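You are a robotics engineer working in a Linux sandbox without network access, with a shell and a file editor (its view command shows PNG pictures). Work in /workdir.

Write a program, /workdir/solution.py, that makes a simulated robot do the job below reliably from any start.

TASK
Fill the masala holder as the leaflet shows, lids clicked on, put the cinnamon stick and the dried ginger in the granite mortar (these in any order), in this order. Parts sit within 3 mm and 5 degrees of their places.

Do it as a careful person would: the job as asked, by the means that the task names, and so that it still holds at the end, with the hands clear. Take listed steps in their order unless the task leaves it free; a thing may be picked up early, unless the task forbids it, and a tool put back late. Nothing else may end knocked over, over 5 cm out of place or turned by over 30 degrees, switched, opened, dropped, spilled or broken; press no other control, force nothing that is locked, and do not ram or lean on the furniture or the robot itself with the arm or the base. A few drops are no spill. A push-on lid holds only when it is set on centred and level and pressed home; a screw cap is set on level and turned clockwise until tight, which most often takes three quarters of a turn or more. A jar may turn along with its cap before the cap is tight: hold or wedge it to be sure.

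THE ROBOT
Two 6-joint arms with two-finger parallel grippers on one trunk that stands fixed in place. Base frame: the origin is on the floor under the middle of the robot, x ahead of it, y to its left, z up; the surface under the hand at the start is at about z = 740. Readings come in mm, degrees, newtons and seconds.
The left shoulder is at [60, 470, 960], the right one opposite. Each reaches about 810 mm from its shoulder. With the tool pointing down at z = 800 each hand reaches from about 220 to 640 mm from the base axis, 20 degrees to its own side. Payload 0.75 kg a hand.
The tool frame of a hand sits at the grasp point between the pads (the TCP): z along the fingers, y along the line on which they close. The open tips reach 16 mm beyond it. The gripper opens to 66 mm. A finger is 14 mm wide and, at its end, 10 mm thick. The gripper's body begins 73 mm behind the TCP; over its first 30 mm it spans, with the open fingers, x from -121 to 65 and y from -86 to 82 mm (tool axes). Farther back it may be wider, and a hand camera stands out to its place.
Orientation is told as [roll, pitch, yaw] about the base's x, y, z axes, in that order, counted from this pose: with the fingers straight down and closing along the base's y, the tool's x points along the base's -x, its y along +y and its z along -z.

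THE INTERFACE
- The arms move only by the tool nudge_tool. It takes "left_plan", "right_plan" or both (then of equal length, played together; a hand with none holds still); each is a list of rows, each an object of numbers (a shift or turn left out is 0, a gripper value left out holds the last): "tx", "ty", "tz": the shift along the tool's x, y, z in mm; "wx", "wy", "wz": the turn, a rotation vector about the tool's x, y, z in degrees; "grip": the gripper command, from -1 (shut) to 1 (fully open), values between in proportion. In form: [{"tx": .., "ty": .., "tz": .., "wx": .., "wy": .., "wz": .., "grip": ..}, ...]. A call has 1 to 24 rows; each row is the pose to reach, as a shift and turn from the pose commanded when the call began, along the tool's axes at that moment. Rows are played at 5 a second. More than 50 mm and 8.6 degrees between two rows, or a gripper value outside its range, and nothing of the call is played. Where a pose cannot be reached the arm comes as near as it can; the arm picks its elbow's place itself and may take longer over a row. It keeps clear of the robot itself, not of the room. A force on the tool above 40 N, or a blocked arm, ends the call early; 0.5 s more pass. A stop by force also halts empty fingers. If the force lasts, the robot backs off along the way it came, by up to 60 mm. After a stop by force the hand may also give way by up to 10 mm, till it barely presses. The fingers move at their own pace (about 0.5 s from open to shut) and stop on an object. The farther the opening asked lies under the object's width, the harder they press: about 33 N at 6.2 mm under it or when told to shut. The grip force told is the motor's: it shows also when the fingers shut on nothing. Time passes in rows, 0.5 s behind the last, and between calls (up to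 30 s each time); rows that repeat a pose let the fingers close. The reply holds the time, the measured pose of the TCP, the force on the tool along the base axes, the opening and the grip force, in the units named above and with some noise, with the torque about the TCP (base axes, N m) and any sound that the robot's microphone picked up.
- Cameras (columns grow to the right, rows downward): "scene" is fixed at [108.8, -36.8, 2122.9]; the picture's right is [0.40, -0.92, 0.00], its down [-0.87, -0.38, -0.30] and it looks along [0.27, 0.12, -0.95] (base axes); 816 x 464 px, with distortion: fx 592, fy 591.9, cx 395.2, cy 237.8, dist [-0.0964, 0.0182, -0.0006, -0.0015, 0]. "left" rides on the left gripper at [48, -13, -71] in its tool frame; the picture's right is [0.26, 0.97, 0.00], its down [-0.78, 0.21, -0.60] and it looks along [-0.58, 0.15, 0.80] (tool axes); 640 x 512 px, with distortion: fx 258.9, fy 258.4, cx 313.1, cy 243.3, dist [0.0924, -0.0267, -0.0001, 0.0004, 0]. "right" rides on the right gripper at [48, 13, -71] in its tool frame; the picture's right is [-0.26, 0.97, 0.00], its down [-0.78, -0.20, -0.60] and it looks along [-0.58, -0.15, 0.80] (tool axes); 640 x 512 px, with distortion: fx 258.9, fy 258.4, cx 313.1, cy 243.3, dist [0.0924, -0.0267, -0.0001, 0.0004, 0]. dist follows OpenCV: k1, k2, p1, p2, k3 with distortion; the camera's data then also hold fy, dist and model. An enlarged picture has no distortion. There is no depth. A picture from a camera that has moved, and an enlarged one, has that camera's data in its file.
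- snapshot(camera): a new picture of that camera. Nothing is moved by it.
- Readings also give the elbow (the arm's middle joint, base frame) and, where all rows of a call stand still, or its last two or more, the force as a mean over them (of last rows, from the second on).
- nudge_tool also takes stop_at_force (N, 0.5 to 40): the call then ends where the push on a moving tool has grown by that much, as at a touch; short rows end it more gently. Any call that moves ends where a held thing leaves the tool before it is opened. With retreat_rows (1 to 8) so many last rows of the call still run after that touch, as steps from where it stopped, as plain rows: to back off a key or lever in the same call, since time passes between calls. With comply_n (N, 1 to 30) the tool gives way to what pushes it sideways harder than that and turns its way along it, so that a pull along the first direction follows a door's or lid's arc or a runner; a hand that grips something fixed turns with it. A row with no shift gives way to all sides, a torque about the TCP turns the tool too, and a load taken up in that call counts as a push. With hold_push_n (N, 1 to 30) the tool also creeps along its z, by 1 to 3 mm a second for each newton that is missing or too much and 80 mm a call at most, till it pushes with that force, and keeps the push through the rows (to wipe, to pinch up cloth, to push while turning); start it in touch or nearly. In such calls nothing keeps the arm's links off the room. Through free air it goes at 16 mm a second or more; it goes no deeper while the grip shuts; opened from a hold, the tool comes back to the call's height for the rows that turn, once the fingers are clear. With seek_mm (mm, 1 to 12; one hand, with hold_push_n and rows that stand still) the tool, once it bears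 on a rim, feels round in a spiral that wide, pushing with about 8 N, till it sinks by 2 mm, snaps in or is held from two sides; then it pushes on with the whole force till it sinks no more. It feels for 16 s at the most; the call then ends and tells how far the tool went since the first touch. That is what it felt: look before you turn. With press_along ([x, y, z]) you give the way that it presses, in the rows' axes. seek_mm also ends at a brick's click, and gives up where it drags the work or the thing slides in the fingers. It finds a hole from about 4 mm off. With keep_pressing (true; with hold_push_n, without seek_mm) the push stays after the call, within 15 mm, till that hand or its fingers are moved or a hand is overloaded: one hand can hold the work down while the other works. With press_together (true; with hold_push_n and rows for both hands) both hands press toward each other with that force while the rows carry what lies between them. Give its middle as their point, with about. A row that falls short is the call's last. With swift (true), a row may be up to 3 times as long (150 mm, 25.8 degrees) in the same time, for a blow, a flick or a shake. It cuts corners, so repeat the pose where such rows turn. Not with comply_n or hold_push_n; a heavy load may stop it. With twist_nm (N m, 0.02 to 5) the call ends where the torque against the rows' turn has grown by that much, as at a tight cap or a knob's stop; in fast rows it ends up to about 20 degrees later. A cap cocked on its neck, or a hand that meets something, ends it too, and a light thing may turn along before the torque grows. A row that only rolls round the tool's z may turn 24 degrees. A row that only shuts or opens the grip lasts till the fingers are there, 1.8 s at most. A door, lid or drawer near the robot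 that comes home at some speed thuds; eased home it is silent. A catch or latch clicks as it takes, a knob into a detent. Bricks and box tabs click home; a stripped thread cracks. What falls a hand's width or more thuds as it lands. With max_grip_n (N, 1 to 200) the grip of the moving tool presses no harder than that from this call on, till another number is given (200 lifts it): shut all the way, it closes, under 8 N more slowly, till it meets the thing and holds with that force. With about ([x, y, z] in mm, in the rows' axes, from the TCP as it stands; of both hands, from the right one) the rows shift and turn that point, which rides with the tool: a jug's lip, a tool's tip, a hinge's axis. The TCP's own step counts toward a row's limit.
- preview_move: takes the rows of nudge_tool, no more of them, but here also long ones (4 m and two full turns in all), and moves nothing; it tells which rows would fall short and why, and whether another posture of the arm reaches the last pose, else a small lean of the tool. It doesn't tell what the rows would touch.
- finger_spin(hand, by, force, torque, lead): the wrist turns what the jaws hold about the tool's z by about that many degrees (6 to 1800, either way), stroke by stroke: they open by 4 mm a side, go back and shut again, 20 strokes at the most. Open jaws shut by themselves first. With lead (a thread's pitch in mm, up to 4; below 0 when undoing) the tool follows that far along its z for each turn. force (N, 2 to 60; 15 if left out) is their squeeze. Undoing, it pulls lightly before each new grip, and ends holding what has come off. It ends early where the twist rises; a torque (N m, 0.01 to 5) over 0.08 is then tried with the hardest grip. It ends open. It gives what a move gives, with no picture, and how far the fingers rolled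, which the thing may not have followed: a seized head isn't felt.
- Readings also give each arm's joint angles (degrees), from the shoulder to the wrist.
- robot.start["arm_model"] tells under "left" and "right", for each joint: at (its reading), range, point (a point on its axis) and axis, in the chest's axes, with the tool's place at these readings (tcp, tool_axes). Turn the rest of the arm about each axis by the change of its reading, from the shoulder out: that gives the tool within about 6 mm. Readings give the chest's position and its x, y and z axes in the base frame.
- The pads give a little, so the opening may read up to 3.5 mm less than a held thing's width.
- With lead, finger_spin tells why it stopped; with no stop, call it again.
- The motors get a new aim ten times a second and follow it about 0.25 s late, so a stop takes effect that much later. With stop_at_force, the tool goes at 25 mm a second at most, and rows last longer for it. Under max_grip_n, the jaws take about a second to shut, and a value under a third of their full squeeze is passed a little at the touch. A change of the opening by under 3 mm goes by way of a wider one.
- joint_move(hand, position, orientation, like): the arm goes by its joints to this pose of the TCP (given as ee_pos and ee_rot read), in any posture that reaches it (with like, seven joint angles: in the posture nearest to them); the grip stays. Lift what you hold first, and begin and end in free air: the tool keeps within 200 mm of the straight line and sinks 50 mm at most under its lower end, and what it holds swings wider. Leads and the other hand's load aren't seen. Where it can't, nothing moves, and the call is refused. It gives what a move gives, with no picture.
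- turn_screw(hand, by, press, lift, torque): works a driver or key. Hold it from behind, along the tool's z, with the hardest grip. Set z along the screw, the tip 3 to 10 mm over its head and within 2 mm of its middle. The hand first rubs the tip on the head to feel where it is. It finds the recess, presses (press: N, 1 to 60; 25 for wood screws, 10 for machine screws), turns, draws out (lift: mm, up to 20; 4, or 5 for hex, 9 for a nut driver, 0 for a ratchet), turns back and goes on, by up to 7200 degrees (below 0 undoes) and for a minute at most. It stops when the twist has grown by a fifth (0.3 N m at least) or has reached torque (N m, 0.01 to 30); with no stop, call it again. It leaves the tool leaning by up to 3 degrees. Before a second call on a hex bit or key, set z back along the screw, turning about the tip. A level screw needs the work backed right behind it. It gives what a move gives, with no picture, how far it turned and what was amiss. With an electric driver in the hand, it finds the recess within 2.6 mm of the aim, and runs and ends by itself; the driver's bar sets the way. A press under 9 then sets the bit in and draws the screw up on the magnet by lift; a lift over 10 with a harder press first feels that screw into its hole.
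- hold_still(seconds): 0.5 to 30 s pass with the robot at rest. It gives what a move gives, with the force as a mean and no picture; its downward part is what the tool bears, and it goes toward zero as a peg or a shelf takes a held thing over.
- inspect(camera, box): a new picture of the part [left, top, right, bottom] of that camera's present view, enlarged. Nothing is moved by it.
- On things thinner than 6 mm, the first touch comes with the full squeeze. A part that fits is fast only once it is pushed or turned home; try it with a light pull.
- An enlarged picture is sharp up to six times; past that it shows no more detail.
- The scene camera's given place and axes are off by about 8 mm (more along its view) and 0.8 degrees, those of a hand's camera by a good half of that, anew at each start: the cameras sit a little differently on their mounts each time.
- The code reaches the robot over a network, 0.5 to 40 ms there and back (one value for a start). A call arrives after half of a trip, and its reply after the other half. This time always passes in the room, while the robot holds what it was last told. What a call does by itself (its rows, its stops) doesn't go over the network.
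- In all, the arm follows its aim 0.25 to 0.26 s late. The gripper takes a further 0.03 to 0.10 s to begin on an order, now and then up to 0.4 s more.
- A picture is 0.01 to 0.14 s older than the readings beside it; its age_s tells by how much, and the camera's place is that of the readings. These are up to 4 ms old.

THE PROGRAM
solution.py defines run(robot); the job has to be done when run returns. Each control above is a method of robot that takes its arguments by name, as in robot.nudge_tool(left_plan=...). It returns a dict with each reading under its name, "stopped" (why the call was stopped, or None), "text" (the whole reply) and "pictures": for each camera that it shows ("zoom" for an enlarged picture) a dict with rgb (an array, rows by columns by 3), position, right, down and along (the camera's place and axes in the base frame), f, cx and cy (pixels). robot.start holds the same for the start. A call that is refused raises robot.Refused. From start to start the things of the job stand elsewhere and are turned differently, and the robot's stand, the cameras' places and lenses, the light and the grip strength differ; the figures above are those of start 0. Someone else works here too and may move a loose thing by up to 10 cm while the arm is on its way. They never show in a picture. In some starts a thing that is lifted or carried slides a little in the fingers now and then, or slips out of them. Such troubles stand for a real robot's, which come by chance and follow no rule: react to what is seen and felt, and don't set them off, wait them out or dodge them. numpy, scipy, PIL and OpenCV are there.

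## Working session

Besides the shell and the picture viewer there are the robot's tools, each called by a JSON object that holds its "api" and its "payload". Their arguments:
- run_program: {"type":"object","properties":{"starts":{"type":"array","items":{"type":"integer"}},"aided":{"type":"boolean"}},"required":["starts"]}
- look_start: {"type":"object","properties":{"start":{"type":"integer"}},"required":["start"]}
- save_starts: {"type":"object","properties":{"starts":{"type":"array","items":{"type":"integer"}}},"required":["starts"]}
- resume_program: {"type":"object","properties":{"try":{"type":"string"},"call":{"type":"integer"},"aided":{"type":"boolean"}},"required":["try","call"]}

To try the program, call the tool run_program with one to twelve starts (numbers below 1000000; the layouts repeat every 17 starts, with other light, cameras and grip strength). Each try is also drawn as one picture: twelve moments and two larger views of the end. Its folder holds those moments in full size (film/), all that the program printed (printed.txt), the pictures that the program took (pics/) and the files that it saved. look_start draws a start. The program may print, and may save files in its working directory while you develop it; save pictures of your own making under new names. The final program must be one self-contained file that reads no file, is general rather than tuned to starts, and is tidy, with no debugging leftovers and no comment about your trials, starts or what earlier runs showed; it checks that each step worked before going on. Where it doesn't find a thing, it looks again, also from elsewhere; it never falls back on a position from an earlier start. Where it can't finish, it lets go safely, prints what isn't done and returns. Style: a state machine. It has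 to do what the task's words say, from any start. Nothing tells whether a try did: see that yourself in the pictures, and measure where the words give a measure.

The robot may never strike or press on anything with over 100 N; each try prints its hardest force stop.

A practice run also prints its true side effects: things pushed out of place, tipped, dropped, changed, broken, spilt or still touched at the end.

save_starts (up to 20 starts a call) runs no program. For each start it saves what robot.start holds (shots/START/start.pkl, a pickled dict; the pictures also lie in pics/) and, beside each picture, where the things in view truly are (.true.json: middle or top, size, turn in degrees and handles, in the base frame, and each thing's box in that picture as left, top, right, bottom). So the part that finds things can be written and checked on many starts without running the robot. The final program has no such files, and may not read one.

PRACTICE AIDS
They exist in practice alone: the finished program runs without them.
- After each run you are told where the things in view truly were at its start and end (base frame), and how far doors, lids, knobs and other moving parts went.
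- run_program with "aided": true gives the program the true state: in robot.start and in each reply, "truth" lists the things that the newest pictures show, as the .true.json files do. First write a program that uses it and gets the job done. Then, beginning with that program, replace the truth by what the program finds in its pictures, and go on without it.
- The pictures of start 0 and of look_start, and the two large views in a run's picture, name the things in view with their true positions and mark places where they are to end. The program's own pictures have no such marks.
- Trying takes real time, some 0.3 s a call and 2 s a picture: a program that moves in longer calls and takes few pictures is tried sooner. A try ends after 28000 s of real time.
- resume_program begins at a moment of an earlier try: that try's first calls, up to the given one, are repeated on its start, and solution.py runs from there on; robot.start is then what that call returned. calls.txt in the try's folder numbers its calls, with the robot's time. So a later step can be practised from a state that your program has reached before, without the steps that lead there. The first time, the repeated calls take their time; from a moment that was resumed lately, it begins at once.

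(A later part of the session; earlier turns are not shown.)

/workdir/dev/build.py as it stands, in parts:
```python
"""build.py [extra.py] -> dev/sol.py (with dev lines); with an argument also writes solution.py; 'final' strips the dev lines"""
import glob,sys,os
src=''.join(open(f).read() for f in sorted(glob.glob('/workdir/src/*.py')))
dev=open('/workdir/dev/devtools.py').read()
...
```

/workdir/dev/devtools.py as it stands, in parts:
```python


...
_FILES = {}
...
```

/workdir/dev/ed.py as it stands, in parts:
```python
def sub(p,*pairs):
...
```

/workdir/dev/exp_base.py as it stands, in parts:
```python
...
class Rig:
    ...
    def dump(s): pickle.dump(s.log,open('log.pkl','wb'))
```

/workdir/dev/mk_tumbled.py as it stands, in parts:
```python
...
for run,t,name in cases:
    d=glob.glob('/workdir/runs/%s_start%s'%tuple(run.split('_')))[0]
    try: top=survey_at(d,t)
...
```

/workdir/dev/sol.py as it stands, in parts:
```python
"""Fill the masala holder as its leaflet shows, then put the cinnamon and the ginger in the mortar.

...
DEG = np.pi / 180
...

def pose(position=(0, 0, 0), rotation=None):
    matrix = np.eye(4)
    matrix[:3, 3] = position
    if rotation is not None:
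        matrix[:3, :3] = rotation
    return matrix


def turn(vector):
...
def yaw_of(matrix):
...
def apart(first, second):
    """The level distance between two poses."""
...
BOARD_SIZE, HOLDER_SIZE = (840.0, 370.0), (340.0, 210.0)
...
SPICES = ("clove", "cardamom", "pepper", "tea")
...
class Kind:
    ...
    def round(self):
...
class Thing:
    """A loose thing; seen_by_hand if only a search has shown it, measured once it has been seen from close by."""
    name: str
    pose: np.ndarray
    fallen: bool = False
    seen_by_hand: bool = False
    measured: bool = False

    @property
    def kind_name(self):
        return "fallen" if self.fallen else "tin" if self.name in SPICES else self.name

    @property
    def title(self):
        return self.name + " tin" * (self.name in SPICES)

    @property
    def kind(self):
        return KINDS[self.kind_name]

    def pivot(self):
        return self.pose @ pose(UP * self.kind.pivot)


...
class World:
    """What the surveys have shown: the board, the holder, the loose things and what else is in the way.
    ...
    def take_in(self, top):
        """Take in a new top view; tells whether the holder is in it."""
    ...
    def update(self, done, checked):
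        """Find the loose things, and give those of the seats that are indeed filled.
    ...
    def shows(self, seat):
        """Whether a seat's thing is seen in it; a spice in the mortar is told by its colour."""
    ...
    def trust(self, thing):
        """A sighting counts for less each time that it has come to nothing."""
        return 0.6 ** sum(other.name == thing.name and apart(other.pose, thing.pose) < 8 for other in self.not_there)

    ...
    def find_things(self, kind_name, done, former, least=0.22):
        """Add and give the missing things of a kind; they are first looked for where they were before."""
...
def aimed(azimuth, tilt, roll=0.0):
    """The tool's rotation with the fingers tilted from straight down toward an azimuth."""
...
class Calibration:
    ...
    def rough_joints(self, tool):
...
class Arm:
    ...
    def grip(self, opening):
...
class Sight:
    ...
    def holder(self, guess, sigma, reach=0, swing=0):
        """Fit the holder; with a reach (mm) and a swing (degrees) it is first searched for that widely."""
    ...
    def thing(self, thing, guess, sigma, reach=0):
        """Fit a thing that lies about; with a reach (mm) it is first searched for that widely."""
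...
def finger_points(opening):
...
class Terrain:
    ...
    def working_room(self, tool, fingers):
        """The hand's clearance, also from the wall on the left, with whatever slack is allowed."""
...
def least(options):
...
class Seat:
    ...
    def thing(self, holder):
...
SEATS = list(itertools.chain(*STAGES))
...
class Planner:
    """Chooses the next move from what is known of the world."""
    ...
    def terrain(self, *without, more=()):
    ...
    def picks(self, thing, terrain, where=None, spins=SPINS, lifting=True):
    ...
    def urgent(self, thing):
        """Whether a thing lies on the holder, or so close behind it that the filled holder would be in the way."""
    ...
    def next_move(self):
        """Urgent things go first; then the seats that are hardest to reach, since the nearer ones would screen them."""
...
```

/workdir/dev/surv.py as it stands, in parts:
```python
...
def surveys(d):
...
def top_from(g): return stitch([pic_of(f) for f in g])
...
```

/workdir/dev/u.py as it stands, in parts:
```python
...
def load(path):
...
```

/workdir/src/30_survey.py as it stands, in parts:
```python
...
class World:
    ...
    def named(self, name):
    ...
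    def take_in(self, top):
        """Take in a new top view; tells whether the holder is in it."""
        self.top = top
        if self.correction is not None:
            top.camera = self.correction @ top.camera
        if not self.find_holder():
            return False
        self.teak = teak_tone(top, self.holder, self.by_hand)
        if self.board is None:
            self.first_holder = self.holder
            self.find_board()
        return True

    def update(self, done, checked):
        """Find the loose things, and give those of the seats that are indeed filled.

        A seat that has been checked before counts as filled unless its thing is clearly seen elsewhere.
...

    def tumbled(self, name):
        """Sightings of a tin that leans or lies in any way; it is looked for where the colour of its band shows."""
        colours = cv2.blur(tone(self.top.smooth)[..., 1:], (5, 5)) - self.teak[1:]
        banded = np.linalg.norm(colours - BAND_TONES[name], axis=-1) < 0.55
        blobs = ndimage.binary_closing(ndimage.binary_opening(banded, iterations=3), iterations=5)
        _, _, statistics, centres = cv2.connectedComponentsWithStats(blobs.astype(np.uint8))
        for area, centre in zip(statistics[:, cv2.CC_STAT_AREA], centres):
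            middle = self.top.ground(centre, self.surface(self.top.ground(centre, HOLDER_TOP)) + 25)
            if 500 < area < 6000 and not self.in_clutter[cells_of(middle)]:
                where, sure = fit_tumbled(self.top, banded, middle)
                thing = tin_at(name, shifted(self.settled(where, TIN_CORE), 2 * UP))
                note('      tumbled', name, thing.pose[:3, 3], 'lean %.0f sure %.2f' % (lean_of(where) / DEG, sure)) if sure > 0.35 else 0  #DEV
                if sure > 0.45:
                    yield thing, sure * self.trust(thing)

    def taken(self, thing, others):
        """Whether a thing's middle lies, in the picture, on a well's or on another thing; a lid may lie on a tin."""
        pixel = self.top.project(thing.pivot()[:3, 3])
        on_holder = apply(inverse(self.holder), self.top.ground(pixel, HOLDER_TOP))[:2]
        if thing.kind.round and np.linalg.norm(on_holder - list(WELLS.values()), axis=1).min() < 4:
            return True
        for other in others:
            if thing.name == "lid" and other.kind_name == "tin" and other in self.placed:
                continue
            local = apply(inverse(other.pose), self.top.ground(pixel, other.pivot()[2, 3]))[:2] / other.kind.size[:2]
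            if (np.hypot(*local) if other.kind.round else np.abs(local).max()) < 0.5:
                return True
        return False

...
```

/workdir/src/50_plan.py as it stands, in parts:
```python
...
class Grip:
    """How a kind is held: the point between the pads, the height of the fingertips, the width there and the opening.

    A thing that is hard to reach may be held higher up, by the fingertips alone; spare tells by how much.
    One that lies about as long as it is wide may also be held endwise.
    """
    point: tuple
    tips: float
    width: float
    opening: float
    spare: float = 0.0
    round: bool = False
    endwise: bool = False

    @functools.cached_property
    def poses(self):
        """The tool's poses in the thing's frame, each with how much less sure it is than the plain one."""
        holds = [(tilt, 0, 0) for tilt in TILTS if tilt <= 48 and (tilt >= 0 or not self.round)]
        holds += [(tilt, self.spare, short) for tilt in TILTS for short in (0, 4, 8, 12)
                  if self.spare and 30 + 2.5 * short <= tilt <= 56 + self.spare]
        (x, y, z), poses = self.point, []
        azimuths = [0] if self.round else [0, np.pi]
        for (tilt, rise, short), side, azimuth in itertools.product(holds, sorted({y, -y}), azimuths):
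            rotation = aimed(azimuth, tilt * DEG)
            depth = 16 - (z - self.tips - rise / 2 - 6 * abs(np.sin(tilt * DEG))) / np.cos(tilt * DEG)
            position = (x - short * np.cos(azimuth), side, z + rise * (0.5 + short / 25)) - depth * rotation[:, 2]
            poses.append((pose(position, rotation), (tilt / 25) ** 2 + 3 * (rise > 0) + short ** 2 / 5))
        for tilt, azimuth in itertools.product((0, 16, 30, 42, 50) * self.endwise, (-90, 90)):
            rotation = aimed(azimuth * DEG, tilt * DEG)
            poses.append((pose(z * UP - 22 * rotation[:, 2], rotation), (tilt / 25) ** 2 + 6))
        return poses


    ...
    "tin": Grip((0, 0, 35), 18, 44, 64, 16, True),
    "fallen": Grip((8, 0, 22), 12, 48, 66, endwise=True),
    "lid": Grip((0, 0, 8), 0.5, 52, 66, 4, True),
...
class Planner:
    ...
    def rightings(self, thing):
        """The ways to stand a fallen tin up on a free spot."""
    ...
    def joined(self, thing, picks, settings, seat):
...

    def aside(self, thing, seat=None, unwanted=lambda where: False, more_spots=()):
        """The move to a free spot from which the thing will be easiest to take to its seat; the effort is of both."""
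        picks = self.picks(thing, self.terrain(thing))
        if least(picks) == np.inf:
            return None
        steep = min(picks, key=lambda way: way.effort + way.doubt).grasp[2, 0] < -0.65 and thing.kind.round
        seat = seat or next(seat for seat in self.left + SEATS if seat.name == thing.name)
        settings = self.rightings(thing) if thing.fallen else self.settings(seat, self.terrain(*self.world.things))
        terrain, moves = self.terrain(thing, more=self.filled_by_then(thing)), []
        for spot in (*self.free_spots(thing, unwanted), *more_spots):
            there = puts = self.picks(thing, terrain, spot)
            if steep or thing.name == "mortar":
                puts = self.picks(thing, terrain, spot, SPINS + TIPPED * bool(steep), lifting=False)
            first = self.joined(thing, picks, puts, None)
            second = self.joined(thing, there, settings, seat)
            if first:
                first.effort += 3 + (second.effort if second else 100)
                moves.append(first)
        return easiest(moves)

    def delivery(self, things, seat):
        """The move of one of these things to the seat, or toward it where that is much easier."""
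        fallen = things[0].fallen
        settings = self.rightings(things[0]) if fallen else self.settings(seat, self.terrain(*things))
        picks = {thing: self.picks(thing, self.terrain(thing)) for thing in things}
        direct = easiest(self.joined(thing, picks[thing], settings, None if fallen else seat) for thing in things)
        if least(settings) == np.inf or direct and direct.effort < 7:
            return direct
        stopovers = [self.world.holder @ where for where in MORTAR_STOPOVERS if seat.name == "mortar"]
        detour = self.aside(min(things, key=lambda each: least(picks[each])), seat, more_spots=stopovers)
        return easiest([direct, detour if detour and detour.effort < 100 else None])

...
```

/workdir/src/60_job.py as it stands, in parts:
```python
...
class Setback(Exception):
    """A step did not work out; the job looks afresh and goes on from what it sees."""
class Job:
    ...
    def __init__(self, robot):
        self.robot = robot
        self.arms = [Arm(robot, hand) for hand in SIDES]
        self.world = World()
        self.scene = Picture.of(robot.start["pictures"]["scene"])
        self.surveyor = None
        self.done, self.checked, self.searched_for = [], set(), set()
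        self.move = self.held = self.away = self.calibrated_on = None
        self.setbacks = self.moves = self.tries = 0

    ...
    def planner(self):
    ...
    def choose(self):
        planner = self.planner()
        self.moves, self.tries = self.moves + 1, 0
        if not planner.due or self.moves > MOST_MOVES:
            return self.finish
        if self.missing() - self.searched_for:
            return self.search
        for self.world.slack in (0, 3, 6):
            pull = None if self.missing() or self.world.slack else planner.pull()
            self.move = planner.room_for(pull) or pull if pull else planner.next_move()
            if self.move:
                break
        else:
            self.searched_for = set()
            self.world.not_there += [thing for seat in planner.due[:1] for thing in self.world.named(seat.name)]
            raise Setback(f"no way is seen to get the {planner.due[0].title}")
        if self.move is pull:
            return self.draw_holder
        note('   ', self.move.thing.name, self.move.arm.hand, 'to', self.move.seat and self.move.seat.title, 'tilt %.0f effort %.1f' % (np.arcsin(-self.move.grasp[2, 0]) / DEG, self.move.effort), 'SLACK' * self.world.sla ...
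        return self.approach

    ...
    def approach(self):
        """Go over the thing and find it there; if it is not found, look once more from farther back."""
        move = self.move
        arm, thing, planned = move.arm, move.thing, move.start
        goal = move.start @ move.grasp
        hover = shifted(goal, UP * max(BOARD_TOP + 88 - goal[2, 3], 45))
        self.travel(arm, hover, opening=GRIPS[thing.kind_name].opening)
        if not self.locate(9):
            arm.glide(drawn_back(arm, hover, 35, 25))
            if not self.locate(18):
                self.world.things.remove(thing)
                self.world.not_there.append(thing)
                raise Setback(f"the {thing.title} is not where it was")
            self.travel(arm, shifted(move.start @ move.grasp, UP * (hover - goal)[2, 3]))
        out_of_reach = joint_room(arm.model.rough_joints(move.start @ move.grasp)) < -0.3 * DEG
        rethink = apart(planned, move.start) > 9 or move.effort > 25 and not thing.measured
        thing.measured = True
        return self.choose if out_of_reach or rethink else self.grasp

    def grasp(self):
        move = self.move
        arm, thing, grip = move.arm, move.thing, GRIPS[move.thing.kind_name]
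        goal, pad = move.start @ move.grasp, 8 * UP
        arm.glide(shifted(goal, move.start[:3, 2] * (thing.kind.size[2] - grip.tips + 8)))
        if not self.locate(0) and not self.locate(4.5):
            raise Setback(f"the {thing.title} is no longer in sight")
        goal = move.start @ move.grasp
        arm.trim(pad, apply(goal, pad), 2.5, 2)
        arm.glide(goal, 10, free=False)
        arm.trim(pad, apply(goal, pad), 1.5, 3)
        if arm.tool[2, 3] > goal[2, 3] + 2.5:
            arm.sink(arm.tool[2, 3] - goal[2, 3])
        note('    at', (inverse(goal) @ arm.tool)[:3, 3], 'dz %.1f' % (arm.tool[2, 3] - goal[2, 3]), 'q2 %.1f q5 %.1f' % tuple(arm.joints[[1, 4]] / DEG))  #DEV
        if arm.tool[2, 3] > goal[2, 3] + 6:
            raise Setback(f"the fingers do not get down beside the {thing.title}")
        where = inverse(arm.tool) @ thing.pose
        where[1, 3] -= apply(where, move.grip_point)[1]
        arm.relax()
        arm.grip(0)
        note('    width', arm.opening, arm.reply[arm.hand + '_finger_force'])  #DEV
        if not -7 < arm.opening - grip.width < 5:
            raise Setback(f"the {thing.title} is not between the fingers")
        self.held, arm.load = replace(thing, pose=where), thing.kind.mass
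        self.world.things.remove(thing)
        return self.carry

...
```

```bash
cd /workdir; cat > dev/mk_w.py <<'E'
"""mk_w.py run:n ... -> /tmp/w_<run>.pkl : world at the n-th scene survey (0-based; -1 last)"""
from surv import *
import sys,pickle,sol
sol.note=lambda *a:None
for a in sys.argv[1:]:
    run,n=a.split(':'); d=glob.glob('/workdir/runs/%s_start%s'%tuple(run.split('_')))[0]
    S=surveys(d); S=[g for g in S if len(g)==len(S[0]) and json.load(open(g[0][:-4]+'.json'))['position'][2]>1400]
    w=World(); w.take_in(top_from(S[0])); w.update([],set()); w.take_in(top_from(S[int(n)]))
    done=[s for s in SEATS[:4] if w.shows(s)]; done=w.update(done,set()); w.top=None
    pickle.dump((w,[SEATS.index(s) for s in done]),open('/tmp/w_%s.pkl'%run,'wb')); print(run,[s.name for s in done],[(t.name,t.fallen,t.pose[:3,3].round().tolist(),round(yaw_of(t.pose)/DEG),round(np.arcsin(t.pose[2,0])/DEG)) for t in w.things if t.name in SPICES or t.name=='cinnamon'])
E
./py dev/mk_w.py 032_1011:6 032_1018:-1 032_1003:4
cat > /tmp/t1.py <<'E'
from t_fallen import *
for run in ('032_1011','032_1018','032_1003'):
    w,done=pickle.load(open('/tmp/w_%s.pkl'%run,'rb')); P=Planner(arms,w,[SEATS[i] for i in done])
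    t=[t for t in w.things if t.fallen][0]
    print(run,'picks',least(P.picks(t,P.terrain(t))),'alone',least(P.picks(t,P.terrain(*w.things))),'no terrain',least(P.picks(t,None)),'urgent',P.urgent(t))
    for way in sorted(P.picks(t,None),key=lambda x:x.effort+x.doubt)[:3]:
        tool=way.where@way.grasp; print('   ',way.arm.hand,'%.1f %.1f'%(way.effort,way.doubt),tool[:3,2].round(2),(way.arm.model.rough_joints(tool)/DEG).round(),'room %.0f'%P.terrain(t).working_room(tool,finger_points(66)))
    m=P.next_move(); print('  move',m and (m.thing.name,m.seat,m.effort))
E
./py /tmp/t1.py
```

```text
032_1011 ['clove'] [('tea', True, [556.0, -5.0, 766.0], -175, 30), ('pepper', False, [439.0, 382.0, 744.0], 0, 0), ('cardamom', False, [342.0, 6.0, 746.0], 0, 0), ('cinnamon', False, [383.0, 189.0, 746.0], 42, 0)]
032_1018 ['clove', 'pepper', 'tea'] [('cardamom', True, [634.0, 108.0, 744.0], 2, -10), ('cinnamon', False, [273.0, 66.0, 746.0], -90, 0)]
032_1003 [] [('pepper', True, [583.0, 313.0, 746.0], -109, -1), ('cardamom', False, [305.0, 319.0, 746.0], 0, 0), ('clove', False, [383.0, 365.0, 746.0], 0, 0), ('tea', False, [315.0, 61.0, 746.0], 0, 0), ('cinnamon', False, [589.0, 218.0, 766.0], -89, -1)]
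032_1011 picks inf alone inf no terrain inf urgent True
    left inf 1.4 [-0. -0. -1.] [-43.  76.  11.  -0.  93. 131.] room 9
    left inf 1.4 [-0.86 -0.08 -0.5 ] [-34.  83.  11. -45. 129. -54.] room -22
    left inf 0.6 [-0.18 -0.02 -0.98] [-41.  76.  11.  -8. 100. 132.] room 6
  move ('cardamom', None, np.float64(7.686674073078703))
032_1018 picks inf alone inf no terrain 9.844882221539459 urgent False
    left 6.2 3.7 [ 0.61  0.03 -0.79] [-39.  69.  38.  33.  48. -58.] room 0
    left inf 1.4 [-0.65 -0.03 -0.76] [-26.  81.  11. -22. 122. -35.] room -261
    left inf 1.4 [ 0.34  0.01 -0.94] [-35.  79.  11.  12.  75. 141.] room -2
  move None
032_1003 picks 1.1703017189329301 alone 0.8796085476050308 no terrain 0.8399314573050505 urgent False
    left 0.8 0.0 [ 0.    0.01 -1.  ] [-18.  52.  63.   1.  65. -89.] room 13
    left 0.9 0.0 [ 0.    0.01 -1.  ] [-18.  52.  63.   1.  65.  91.] room 13
    left 0.8 0.2 [-0.05 -0.16 -0.99] [-14.  52.  62. -10.  67. -81.] room 13
  move ('cinnamon', None, np.float64(5.479822993374146))
```

```bash
cd /workdir; cat > /tmp/e4.py <<'E'
from ed import sub
sub('50_plan.py',
('''    One that lies about as long as it is wide may also be held endwise.
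''','''    A tin on its side may also be held nearly along its axis, from a little to one side, or endwise.
'''),
('    endwise: bool = False\n','    on_its_side: bool = False\n'),
('''        (x, y, z), poses = self.point, []
        azimuths = [0] if self.round else [0, np.pi]
        for (tilt, rise, short), side, azimuth in itertools.product(holds, sorted({y, -y}), azimuths):
            rotation = aimed(azimuth, tilt * DEG)
''','''        holds = [(*hold, 0) for hold in holds]
        holds += [(tilt, 0, 0, roll) for tilt in (30, 39, 48, 56, 64, 72) for roll in (-15, 0, 15)
                  if self.on_its_side and (roll or tilt > 48)]
        (x, y, z), poses = self.point, []
        azimuths = [0] if self.round else [0, np.pi]
        for (tilt, rise, short, roll), side, azimuth in itertools.product(holds, sorted({y, -y}), azimuths):
            rotation = turn((roll * DEG, 0, 0)) @ aimed(azimuth, tilt * DEG)
'''),
('''(tilt / 25) ** 2 + 3 * (rise > 0) + short ** 2 / 5))''','''(tilt / 25) ** 2 + 3 * (rise > 0) + short ** 2 / 5 + abs(roll) / 5))'''),
('(0, 16, 30, 42, 50) * self.endwise','(0, 16, 30, 42, 50) * self.on_its_side'),
('Grip((8, 0, 22), 12, 48, 66, endwise=True)','Grip((8, 0, 22), 12.5, 48, 66, on_its_side=True)'),
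('''    def aside(self, thing, seat=None, unwanted=lambda where: False, more_spots=()):''','''    def aside(self, thing, settings=None, unwanted=lambda where: False, more_spots=()):'''),
('''        seat = seat or next(seat for seat in self.left + SEATS if seat.name == thing.name)
        settings = self.rightings(thing) if thing.fallen else self.settings(seat, self.terrain(*self.world.things))
''','''        if settings is None:
            seat = next(seat for seat in self.left + SEATS if seat.name == thing.name)
            settings = self.rightings(thing) if thing.fallen else self.settings(seat, self.terrain(*self.world.things))
'''),
('second = self.joined(thing, there, settings, seat)','second = self.joined(thing, there, settings, None)'),
('least(picks[each])), seat, more_spots=stopovers)','least(picks[each])), settings, more_spots=stopovers)'))
sub('60_job.py',
('''            self.searched_for = set()
            self.world.not_there += [thing for seat in planner.due[:1] for thing in self.world.named(seat.name)]
            raise Setback(f"no way is seen to get the {planner.due[0].title}")
''','''            self.searched_for = set()
            self.world.reconsider(planner.due[0].name)
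            raise Setback(f"no way is seen to get the {planner.due[0].title}")
'''),
('''        if not -7 < arm.opening - grip.width < 5:
''','''        if not -7 < arm.opening - grip.width < 5:
            self.world.not_there += [self.sighted] * (arm.opening < 3)
'''),
('''        arm, thing, planned = move.arm, move.thing, move.start
''','''        arm, thing, planned = move.arm, move.thing, move.start
        self.sighted = self.sighted if thing.measured else replace(thing)
'''),
('''                self.world.not_there.append(thing)
''','''                self.world.not_there.append(self.sighted)
'''),
('self.move = self.held = self.away = self.calibrated_on = None','self.move = self.sighted = self.held = self.away = self.calibrated_on = None'))
sub('30_survey.py',
('''    def tumbled(self, name):''','''    def reconsider(self, name):
        """Doubt the sightings of this name or, if there are none left, give those doubted before another chance."""
        if self.named(name):
            self.not_there += self.named(name)
        else:
            self.not_there = [thing for thing in self.not_there if thing.name != name]

    def tumbled(self, name):'''))
E
./py /tmp/e4.py; grep -n "aside(" src/*.py; ./py /tmp/t1.py | grep -v "^    "; ./py dev/t_fallen.py | grep "660\|700"; grep -o "cin([^)]*)" runs/032_start1003/out.txt | uniq -c
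```

```text
src/50_plan.py:325:    def aside(self, thing, settings=None, unwanted=lambda where: False, more_spots=()):
src/50_plan.py:355:        detour = self.aside(min(things, key=lambda each: least(picks[each])), settings, more_spots=stopovers)
src/50_plan.py:365:                move = self.aside(other, unwanted=lambda where: apart(where, thing.pose) < 150)
src/50_plan.py:384:        return next(filter(None, (self.aside(thing, unwanted=crowds) for thing in things)), None)
src/50_plan.py:391:            move = self.unblocking(thing) or seat and self.delivery([thing], seat) or self.aside(thing)
032_1011 picks 10.705308604739397 alone 10.705308604739397 no terrain 10.29120388604532 urgent True
  move ('tea', None, np.float64(10.90816001287379))
032_1018 picks 7.731487985252158 alone 7.579752885850292 no terrain 7.248686068387075 urgent False
  move ('cardamom', None, np.float64(16.86497911296358))
032_1003 picks 1.1511489425581853 alone 0.8785209217213831 no terrain 0.838834588588256 urgent False
  move ('cinnamon', None, np.float64(5.479822993374146))
well leans 620 660 n 7 feasible 1.00 slack 1.00 alone 1.00
well fallen 620 660 n 10 feasible 1.00 slack 1.00 alone 1.00
well leans 660 700 n 4 feasible 1.00 slack 1.00 alone 1.00
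well fallen 660 700 n 6 feasible 1.00 slack 1.00 alone 1.00
well leans 700 800 n 4 feasible 1.00 slack 1.00 alone 1.00
flat fallen 620 660 n 19 feasible 1.00 slack 1.00 alone 1.00
flat fallen 660 700 n 23 feasible 0.91 slack 1.00 alone 1.00
flat fallen 700 800 n 47 feasible 0.43 slack 0.45 alone 0.51
      3 cin(578,300,746/0)
      1 cin(588,218,767/2)
      1 cin(589,219,766/1)
      1 cin(588,219,766/1)
      1 cin(588,218,767/3)
      1 cin(591,-75,766/0)
      1 cin(591,-74,766/1)
      1 cin(591,-74,767/2)
      1 cin(590,-74,766/1)
      1 cin(591,-74,767/4)
```

```bash
cd /workdir; cat > /tmp/e5.py <<'E'
from ed import sub
sub('60_job.py',
('self.world.not_there += [self.sighted] * (arm.opening < 3)','self.world.not_there += [thing] * (arm.opening < 3)'),
('''        self.sighted = self.sighted if thing.measured else replace(thing)
''',''),
('self.world.not_there.append(self.sighted)','self.world.not_there.append(thing)'),
('self.move = self.sighted = self.held','self.move = self.held'))
sub('20_things.py',
('''    measured: bool = False

''','''    measured: bool = False

    def __post_init__(self):
        self.sighted = self.pose

'''))
sub('30_survey.py',
('''        return 0.6 ** sum(other.name == thing.name and apart(other.pose, thing.pose) < 8 for other in self.not_there)''',
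'''        return 0.6 ** sum(each.name == thing.name and apart(each.sighted, thing.pose) < 8 for each in self.not_there)'''))
E
./py /tmp/e5.py; cat > /tmp/t2.py <<'E'
from surv import *
import sol
sol.note=lambda *a:None
d='/workdir/runs/032_start1003'
S=surveys(d); S=[g for g in S if len(g)==len(S[0]) and json.load(open(g[0][:-4]+'.json'))['position'][2]>1400]
w=World(); w.take_in(top_from(S[0])); w.update([],set())
for k in (1,4):
    w.take_in(top_from(S[k])); w.things=[]
    rec=[]; sol.keep=lambda **e: rec.append(e); sol.SPY=True
    w.find_things('cinnamon',[],[])
    for e in sorted(rec,key=lambda e:-(e['support']+e['weakest'])/2/(1+(e['unlike']/4)**2))[:5]: print(k,e['pose'][:3,3].round(),'sup %.2f weak %.2f unlike %.1f sure %.2f'%(e['support'],e['weakest'],e['unlike'],(e['support']+e['weakest'])/2/(1+(e['unlike']/4)**2)),e['look'].round(2))
E
./py /tmp/t2.py; sed -n 1,30p dev/t_margin.py
```

```text
1 [578. 300. 746.] sup 0.88 weak 0.68 unlike 1.0 sure 0.73 [-0.19  0.22  0.08  0.04]
1 [589. 219. 766.] sup 0.58 weak 0.55 unlike 1.7 sure 0.48 [-0.12  0.06  0.05  0.04]
1 [575. -90. 766.] sup 0.52 weak 0.51 unlike 1.8 sure 0.43 [-0.04  0.06  0.1   0.04]
1 [590.  41. 766.] sup 0.56 weak 0.26 unlike 1.4 sure 0.36 [-0.13  0.08  0.08  0.02]
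1 [590.  24. 766.] sup 0.56 weak 0.27 unlike 1.7 sure 0.35 [-0.1   0.06  0.07  0.02]
4 [589. 218. 766.] sup 0.56 weak 0.54 unlike 1.6 sure 0.47 [-0.12  0.06  0.04  0.04]
4 [591. -75. 766.] sup 0.56 weak 0.46 unlike 1.7 sure 0.43 [-0.05  0.07  0.12  0.03]
4 [575. -90. 766.] sup 0.50 weak 0.47 unlike 1.7 sure 0.41 [-0.04  0.06  0.1   0.04]
4 [590.  20. 767.] sup 0.55 weak 0.30 unlike 1.7 sure 0.36 [-0.09  0.07  0.07  0.02]
4 [590.  43. 766.] sup 0.55 weak 0.19 unlike 1.4 sure 0.33 [-0.14  0.09  0.08  0.02]
"""margins of true over false sightings in the first surveys of all runs; args: part(0/1) kinds.."""
from surv import *
import sol,sys,pickle,re
W=pickle.load(open('/workdir/dev/worlds.pkl','rb'))
dirs=[d for d in sorted(glob.glob('/workdir/runs/0*_start*')) if glob.glob(d+'/pics/*zoom*.png') and d.split('/')[-1]>'024']
part=int(sys.argv[1]); kinds=sys.argv[2:] or [k for k in NAMES if k!='fallen']
os.makedirs('/tmp/tops',exist_ok=True)
seen=set()
def first_top(d):
    f='/tmp/tops/%s.pkl'%d.split('/')[-1]
    if os.path.exists(f): return Picture(*pickle.load(open(f,'rb')))
    top=top_from(surveys(d)[0]); pickle.dump((top.rgb,top.focal,top.centre,top.camera),open(f,'wb')); return top
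orig=World.examine
def ex(self,k,g,seated=False):
    t,s=orig(self,k,g,seated); REC.append((k,t,s,KEPT[-1])); return t,s
KEPT=[]; sol.SPY=True; sol.keep=lambda **k: KEPT.append(k); World.examine=ex
todo=[]
for d in dirs:
    s=int(d.split('start')[-1])
    if s in seen or s in (56,205): continue
    seen.add(s); todo.append((d,s))
for d,s in todo[part::2]:
    w=World(); w.take_in(first_top(d)); REC=[]
    if len(sys.argv)>2:
        for k in kinds: w.find_things(k,[],[])
    else: w.update([],set())
    ref=W[s%17]; to=w.holder@inverse(ref.holder); line='%5d'%s
    truth=[(t.name,to@t.pose) for t in ref.things]
    for k in kinds:
        good={}; bad=(0,None)
```

```bash
cd /workdir; cat > /tmp/e6.py <<'E'
from ed import sub
sub('30_survey.py',
('''        """Whether a thing's middle lies, in the picture, on a well's or on another thing; a lid may lie on a tin."""
''','''        """Whether a thing's middle lies, in the picture, on another thing or on a like-looking part of the holder."""
'''),
('''            return True
        for other in others:
            if thing.name == "lid"''','''            return True
        if thing.name == "cinnamon" and 0 < (np.array(HOLDER_SIZE) / 2 - np.abs(on_holder)).min() < 18:
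            return True
        for other in others:
            if thing.name == "lid"'''))
E
./py /tmp/e6.py; ./py dev/mk_w.py 032_1003:4;  ./py /tmp/t1.py | grep -v "^    " | tail -2; cat dev/allplans.sh
```

```text
032_1003 [] [('pepper', True, [583.0, 313.0, 746.0], -109, -1), ('cardamom', False, [305.0, 319.0, 746.0], 0, 0), ('clove', False, [383.0, 365.0, 746.0], 0, 0), ('tea', False, [315.0, 61.0, 746.0], 0, 0), ('cinnamon', False, [286.0, 416.0, 740.0], 92, 0)]
032_1003 picks 1.1511489425581853 alone 0.8785209217213831 no terrain 0.838834588588256 urgent False
  move ('pepper', None, np.float64(5.794420366115199))
#!/bin/bash
cd /workdir; ./py dev/t_plan.py 13 0 1 2 3 4 5 6 7 > /tmp/p1.txt & ./py dev/t_plan.py 8 9 10 11 12 14 15 16 > /tmp/p2.txt; wait; cat /tmp/p1.txt /tmp/p2.txt | grep -c . ; grep NONE /tmp/p?.txt; cat /tmp/p1.txt /tmp/p2.txt | tr '|' '\n' | awk -F/ '/^[0-9]+ /{split($0,a," "); s=a[1]} $2>=12 {printf "%s:%s  ", s, $0}'
```

```bash
cd /workdir && ls && ls src dev runs | head -150
```

```text
dev
log.pkl
out.txt
pics
py
runs
shots
solution.py
src
start0
dev:
allplans.sh
build.py
cams.py
crops.py
data.py
devtools.py
devtools_free.py
e_fine.py
ed.py
exp_base.py
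fingerfit.py
fingers_outline.txt
g.py
mk_moves.py
mk_tumbled.py
mk_w.py
moves
o.sh
plot.py
rs.py
sh.py
sol.py
st_drops.py
st_insert.py
st_long.py
st_long2.py
st_long3.py
st_moved.py
st_moves.py
st_slips.py
surv.py
t_cal.py
t_fallen.py
t_look.py
t_look2.py
t_margin.py
t_moved.py
t_plan.py
t_reach.py
t_route.py
t_survey.py
t_tumb0.py
t_tumb1.py
t_tumb2.py
tops.py
tr.py
u.py
vis0.py
worlds.pkl
x_drop.py
x_drop2.py
x_lift.py
x_look.py
x_resume.py

runs:
002_start0
003_start0
004_start0
004_start1
004_start17
004_start5
005_start0
005_start6
006_start0
006_start6
007_start6
008_start13
008_start2
008_start3
009_start0
010_start0
010_start1
010_start10
010_start11
010_start2
010_start3
010_start4
010_start5
010_start6
010_start7
010_start8
010_start9
011_start12
011_start13
011_start14
011_start15
011_start16
012_start1
012_start2
013_start4
013_start9
014_start10
014_start2
015_start3
015_start8
016_start1
016_start10
016_start11
016_start13
016_start3
016_start8
017_start3
017_start30
017_start34
017_start36
017_start39
017_start40
017_start41
017_start46
018_start34
019_start42
019_start47
019_start48
019_start58
021_start35
021_start44
021_start45
021_start49
021_start50
021_start51
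021_start56
021_start59
025_start18
025_start20
025_start205
025_start21
025_start27
025_start44
025_start50
025_start56
026_start205
026_start22
026_start26
026_start56
027_start19
027_start205
027_start23
027_start25
027_start28
027_start29
027_start43
027_start56
028_start22
028_start24
028_start31
028_start32
028_start33
028_start37
```

```bash
cd /workdir && cat dev/allplans.sh dev/build.py && time bash dev/allplans.sh 2>&1 | tail -40
```

```text
#!/bin/bash
cd /workdir; ./py dev/t_plan.py 13 0 1 2 3 4 5 6 7 > /tmp/p1.txt & ./py dev/t_plan.py 8 9 10 11 12 14 15 16 > /tmp/p2.txt; wait; cat /tmp/p1.txt /tmp/p2.txt | grep -c . ; grep NONE /tmp/p?.txt; cat /tmp/p1.txt /tmp/p2.txt | tr '|' '\n' | awk -F/ '/^[0-9]+ /{split($0,a," "); s=a[1]} $2>=12 {printf "%s:%s  ", s, $0}'
"""build.py [extra.py] -> dev/sol.py (with dev lines); with an argument also writes solution.py; 'final' strips the dev lines"""
import glob,sys,os
src=''.join(open(f).read() for f in sorted(glob.glob('/workdir/src/*.py')))
dev=open('/workdir/dev/devtools.py').read()
tmp='/workdir/dev/sol.%d'%os.getpid()
with open(tmp,'w') as f: f.write(src+dev)
os.replace(tmp,'/workdir/dev/sol.py')
if __name__=='__main__':
    if sys.argv[1]=='final':
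        out=''.join(l for l in src.splitlines(True) if not l.rstrip().endswith('#DEV'))
    elif sys.argv[1]=='dev': out=src+dev
    else: out=src+dev+open(sys.argv[1]).read()
    compile(out,'solution.py','exec'); open('/workdir/solution.py','w').write(out); print(len(out.splitlines()),'lines')
17
13:>mor R24/14  0:mor R45/14  1:1 59s >lid L48/13  3:3 34s >lid L52/17  5:mor R45/14  6:>tea L42/12  6:mor R39/13  7:>lid L42/14  8:>tea L64/25  10:>pes R0/13  11:11 71s >lid L42/16  16:>cin L24/12  
real	7m33.902s
user	13m32.441s
sys	0m0.293s
```

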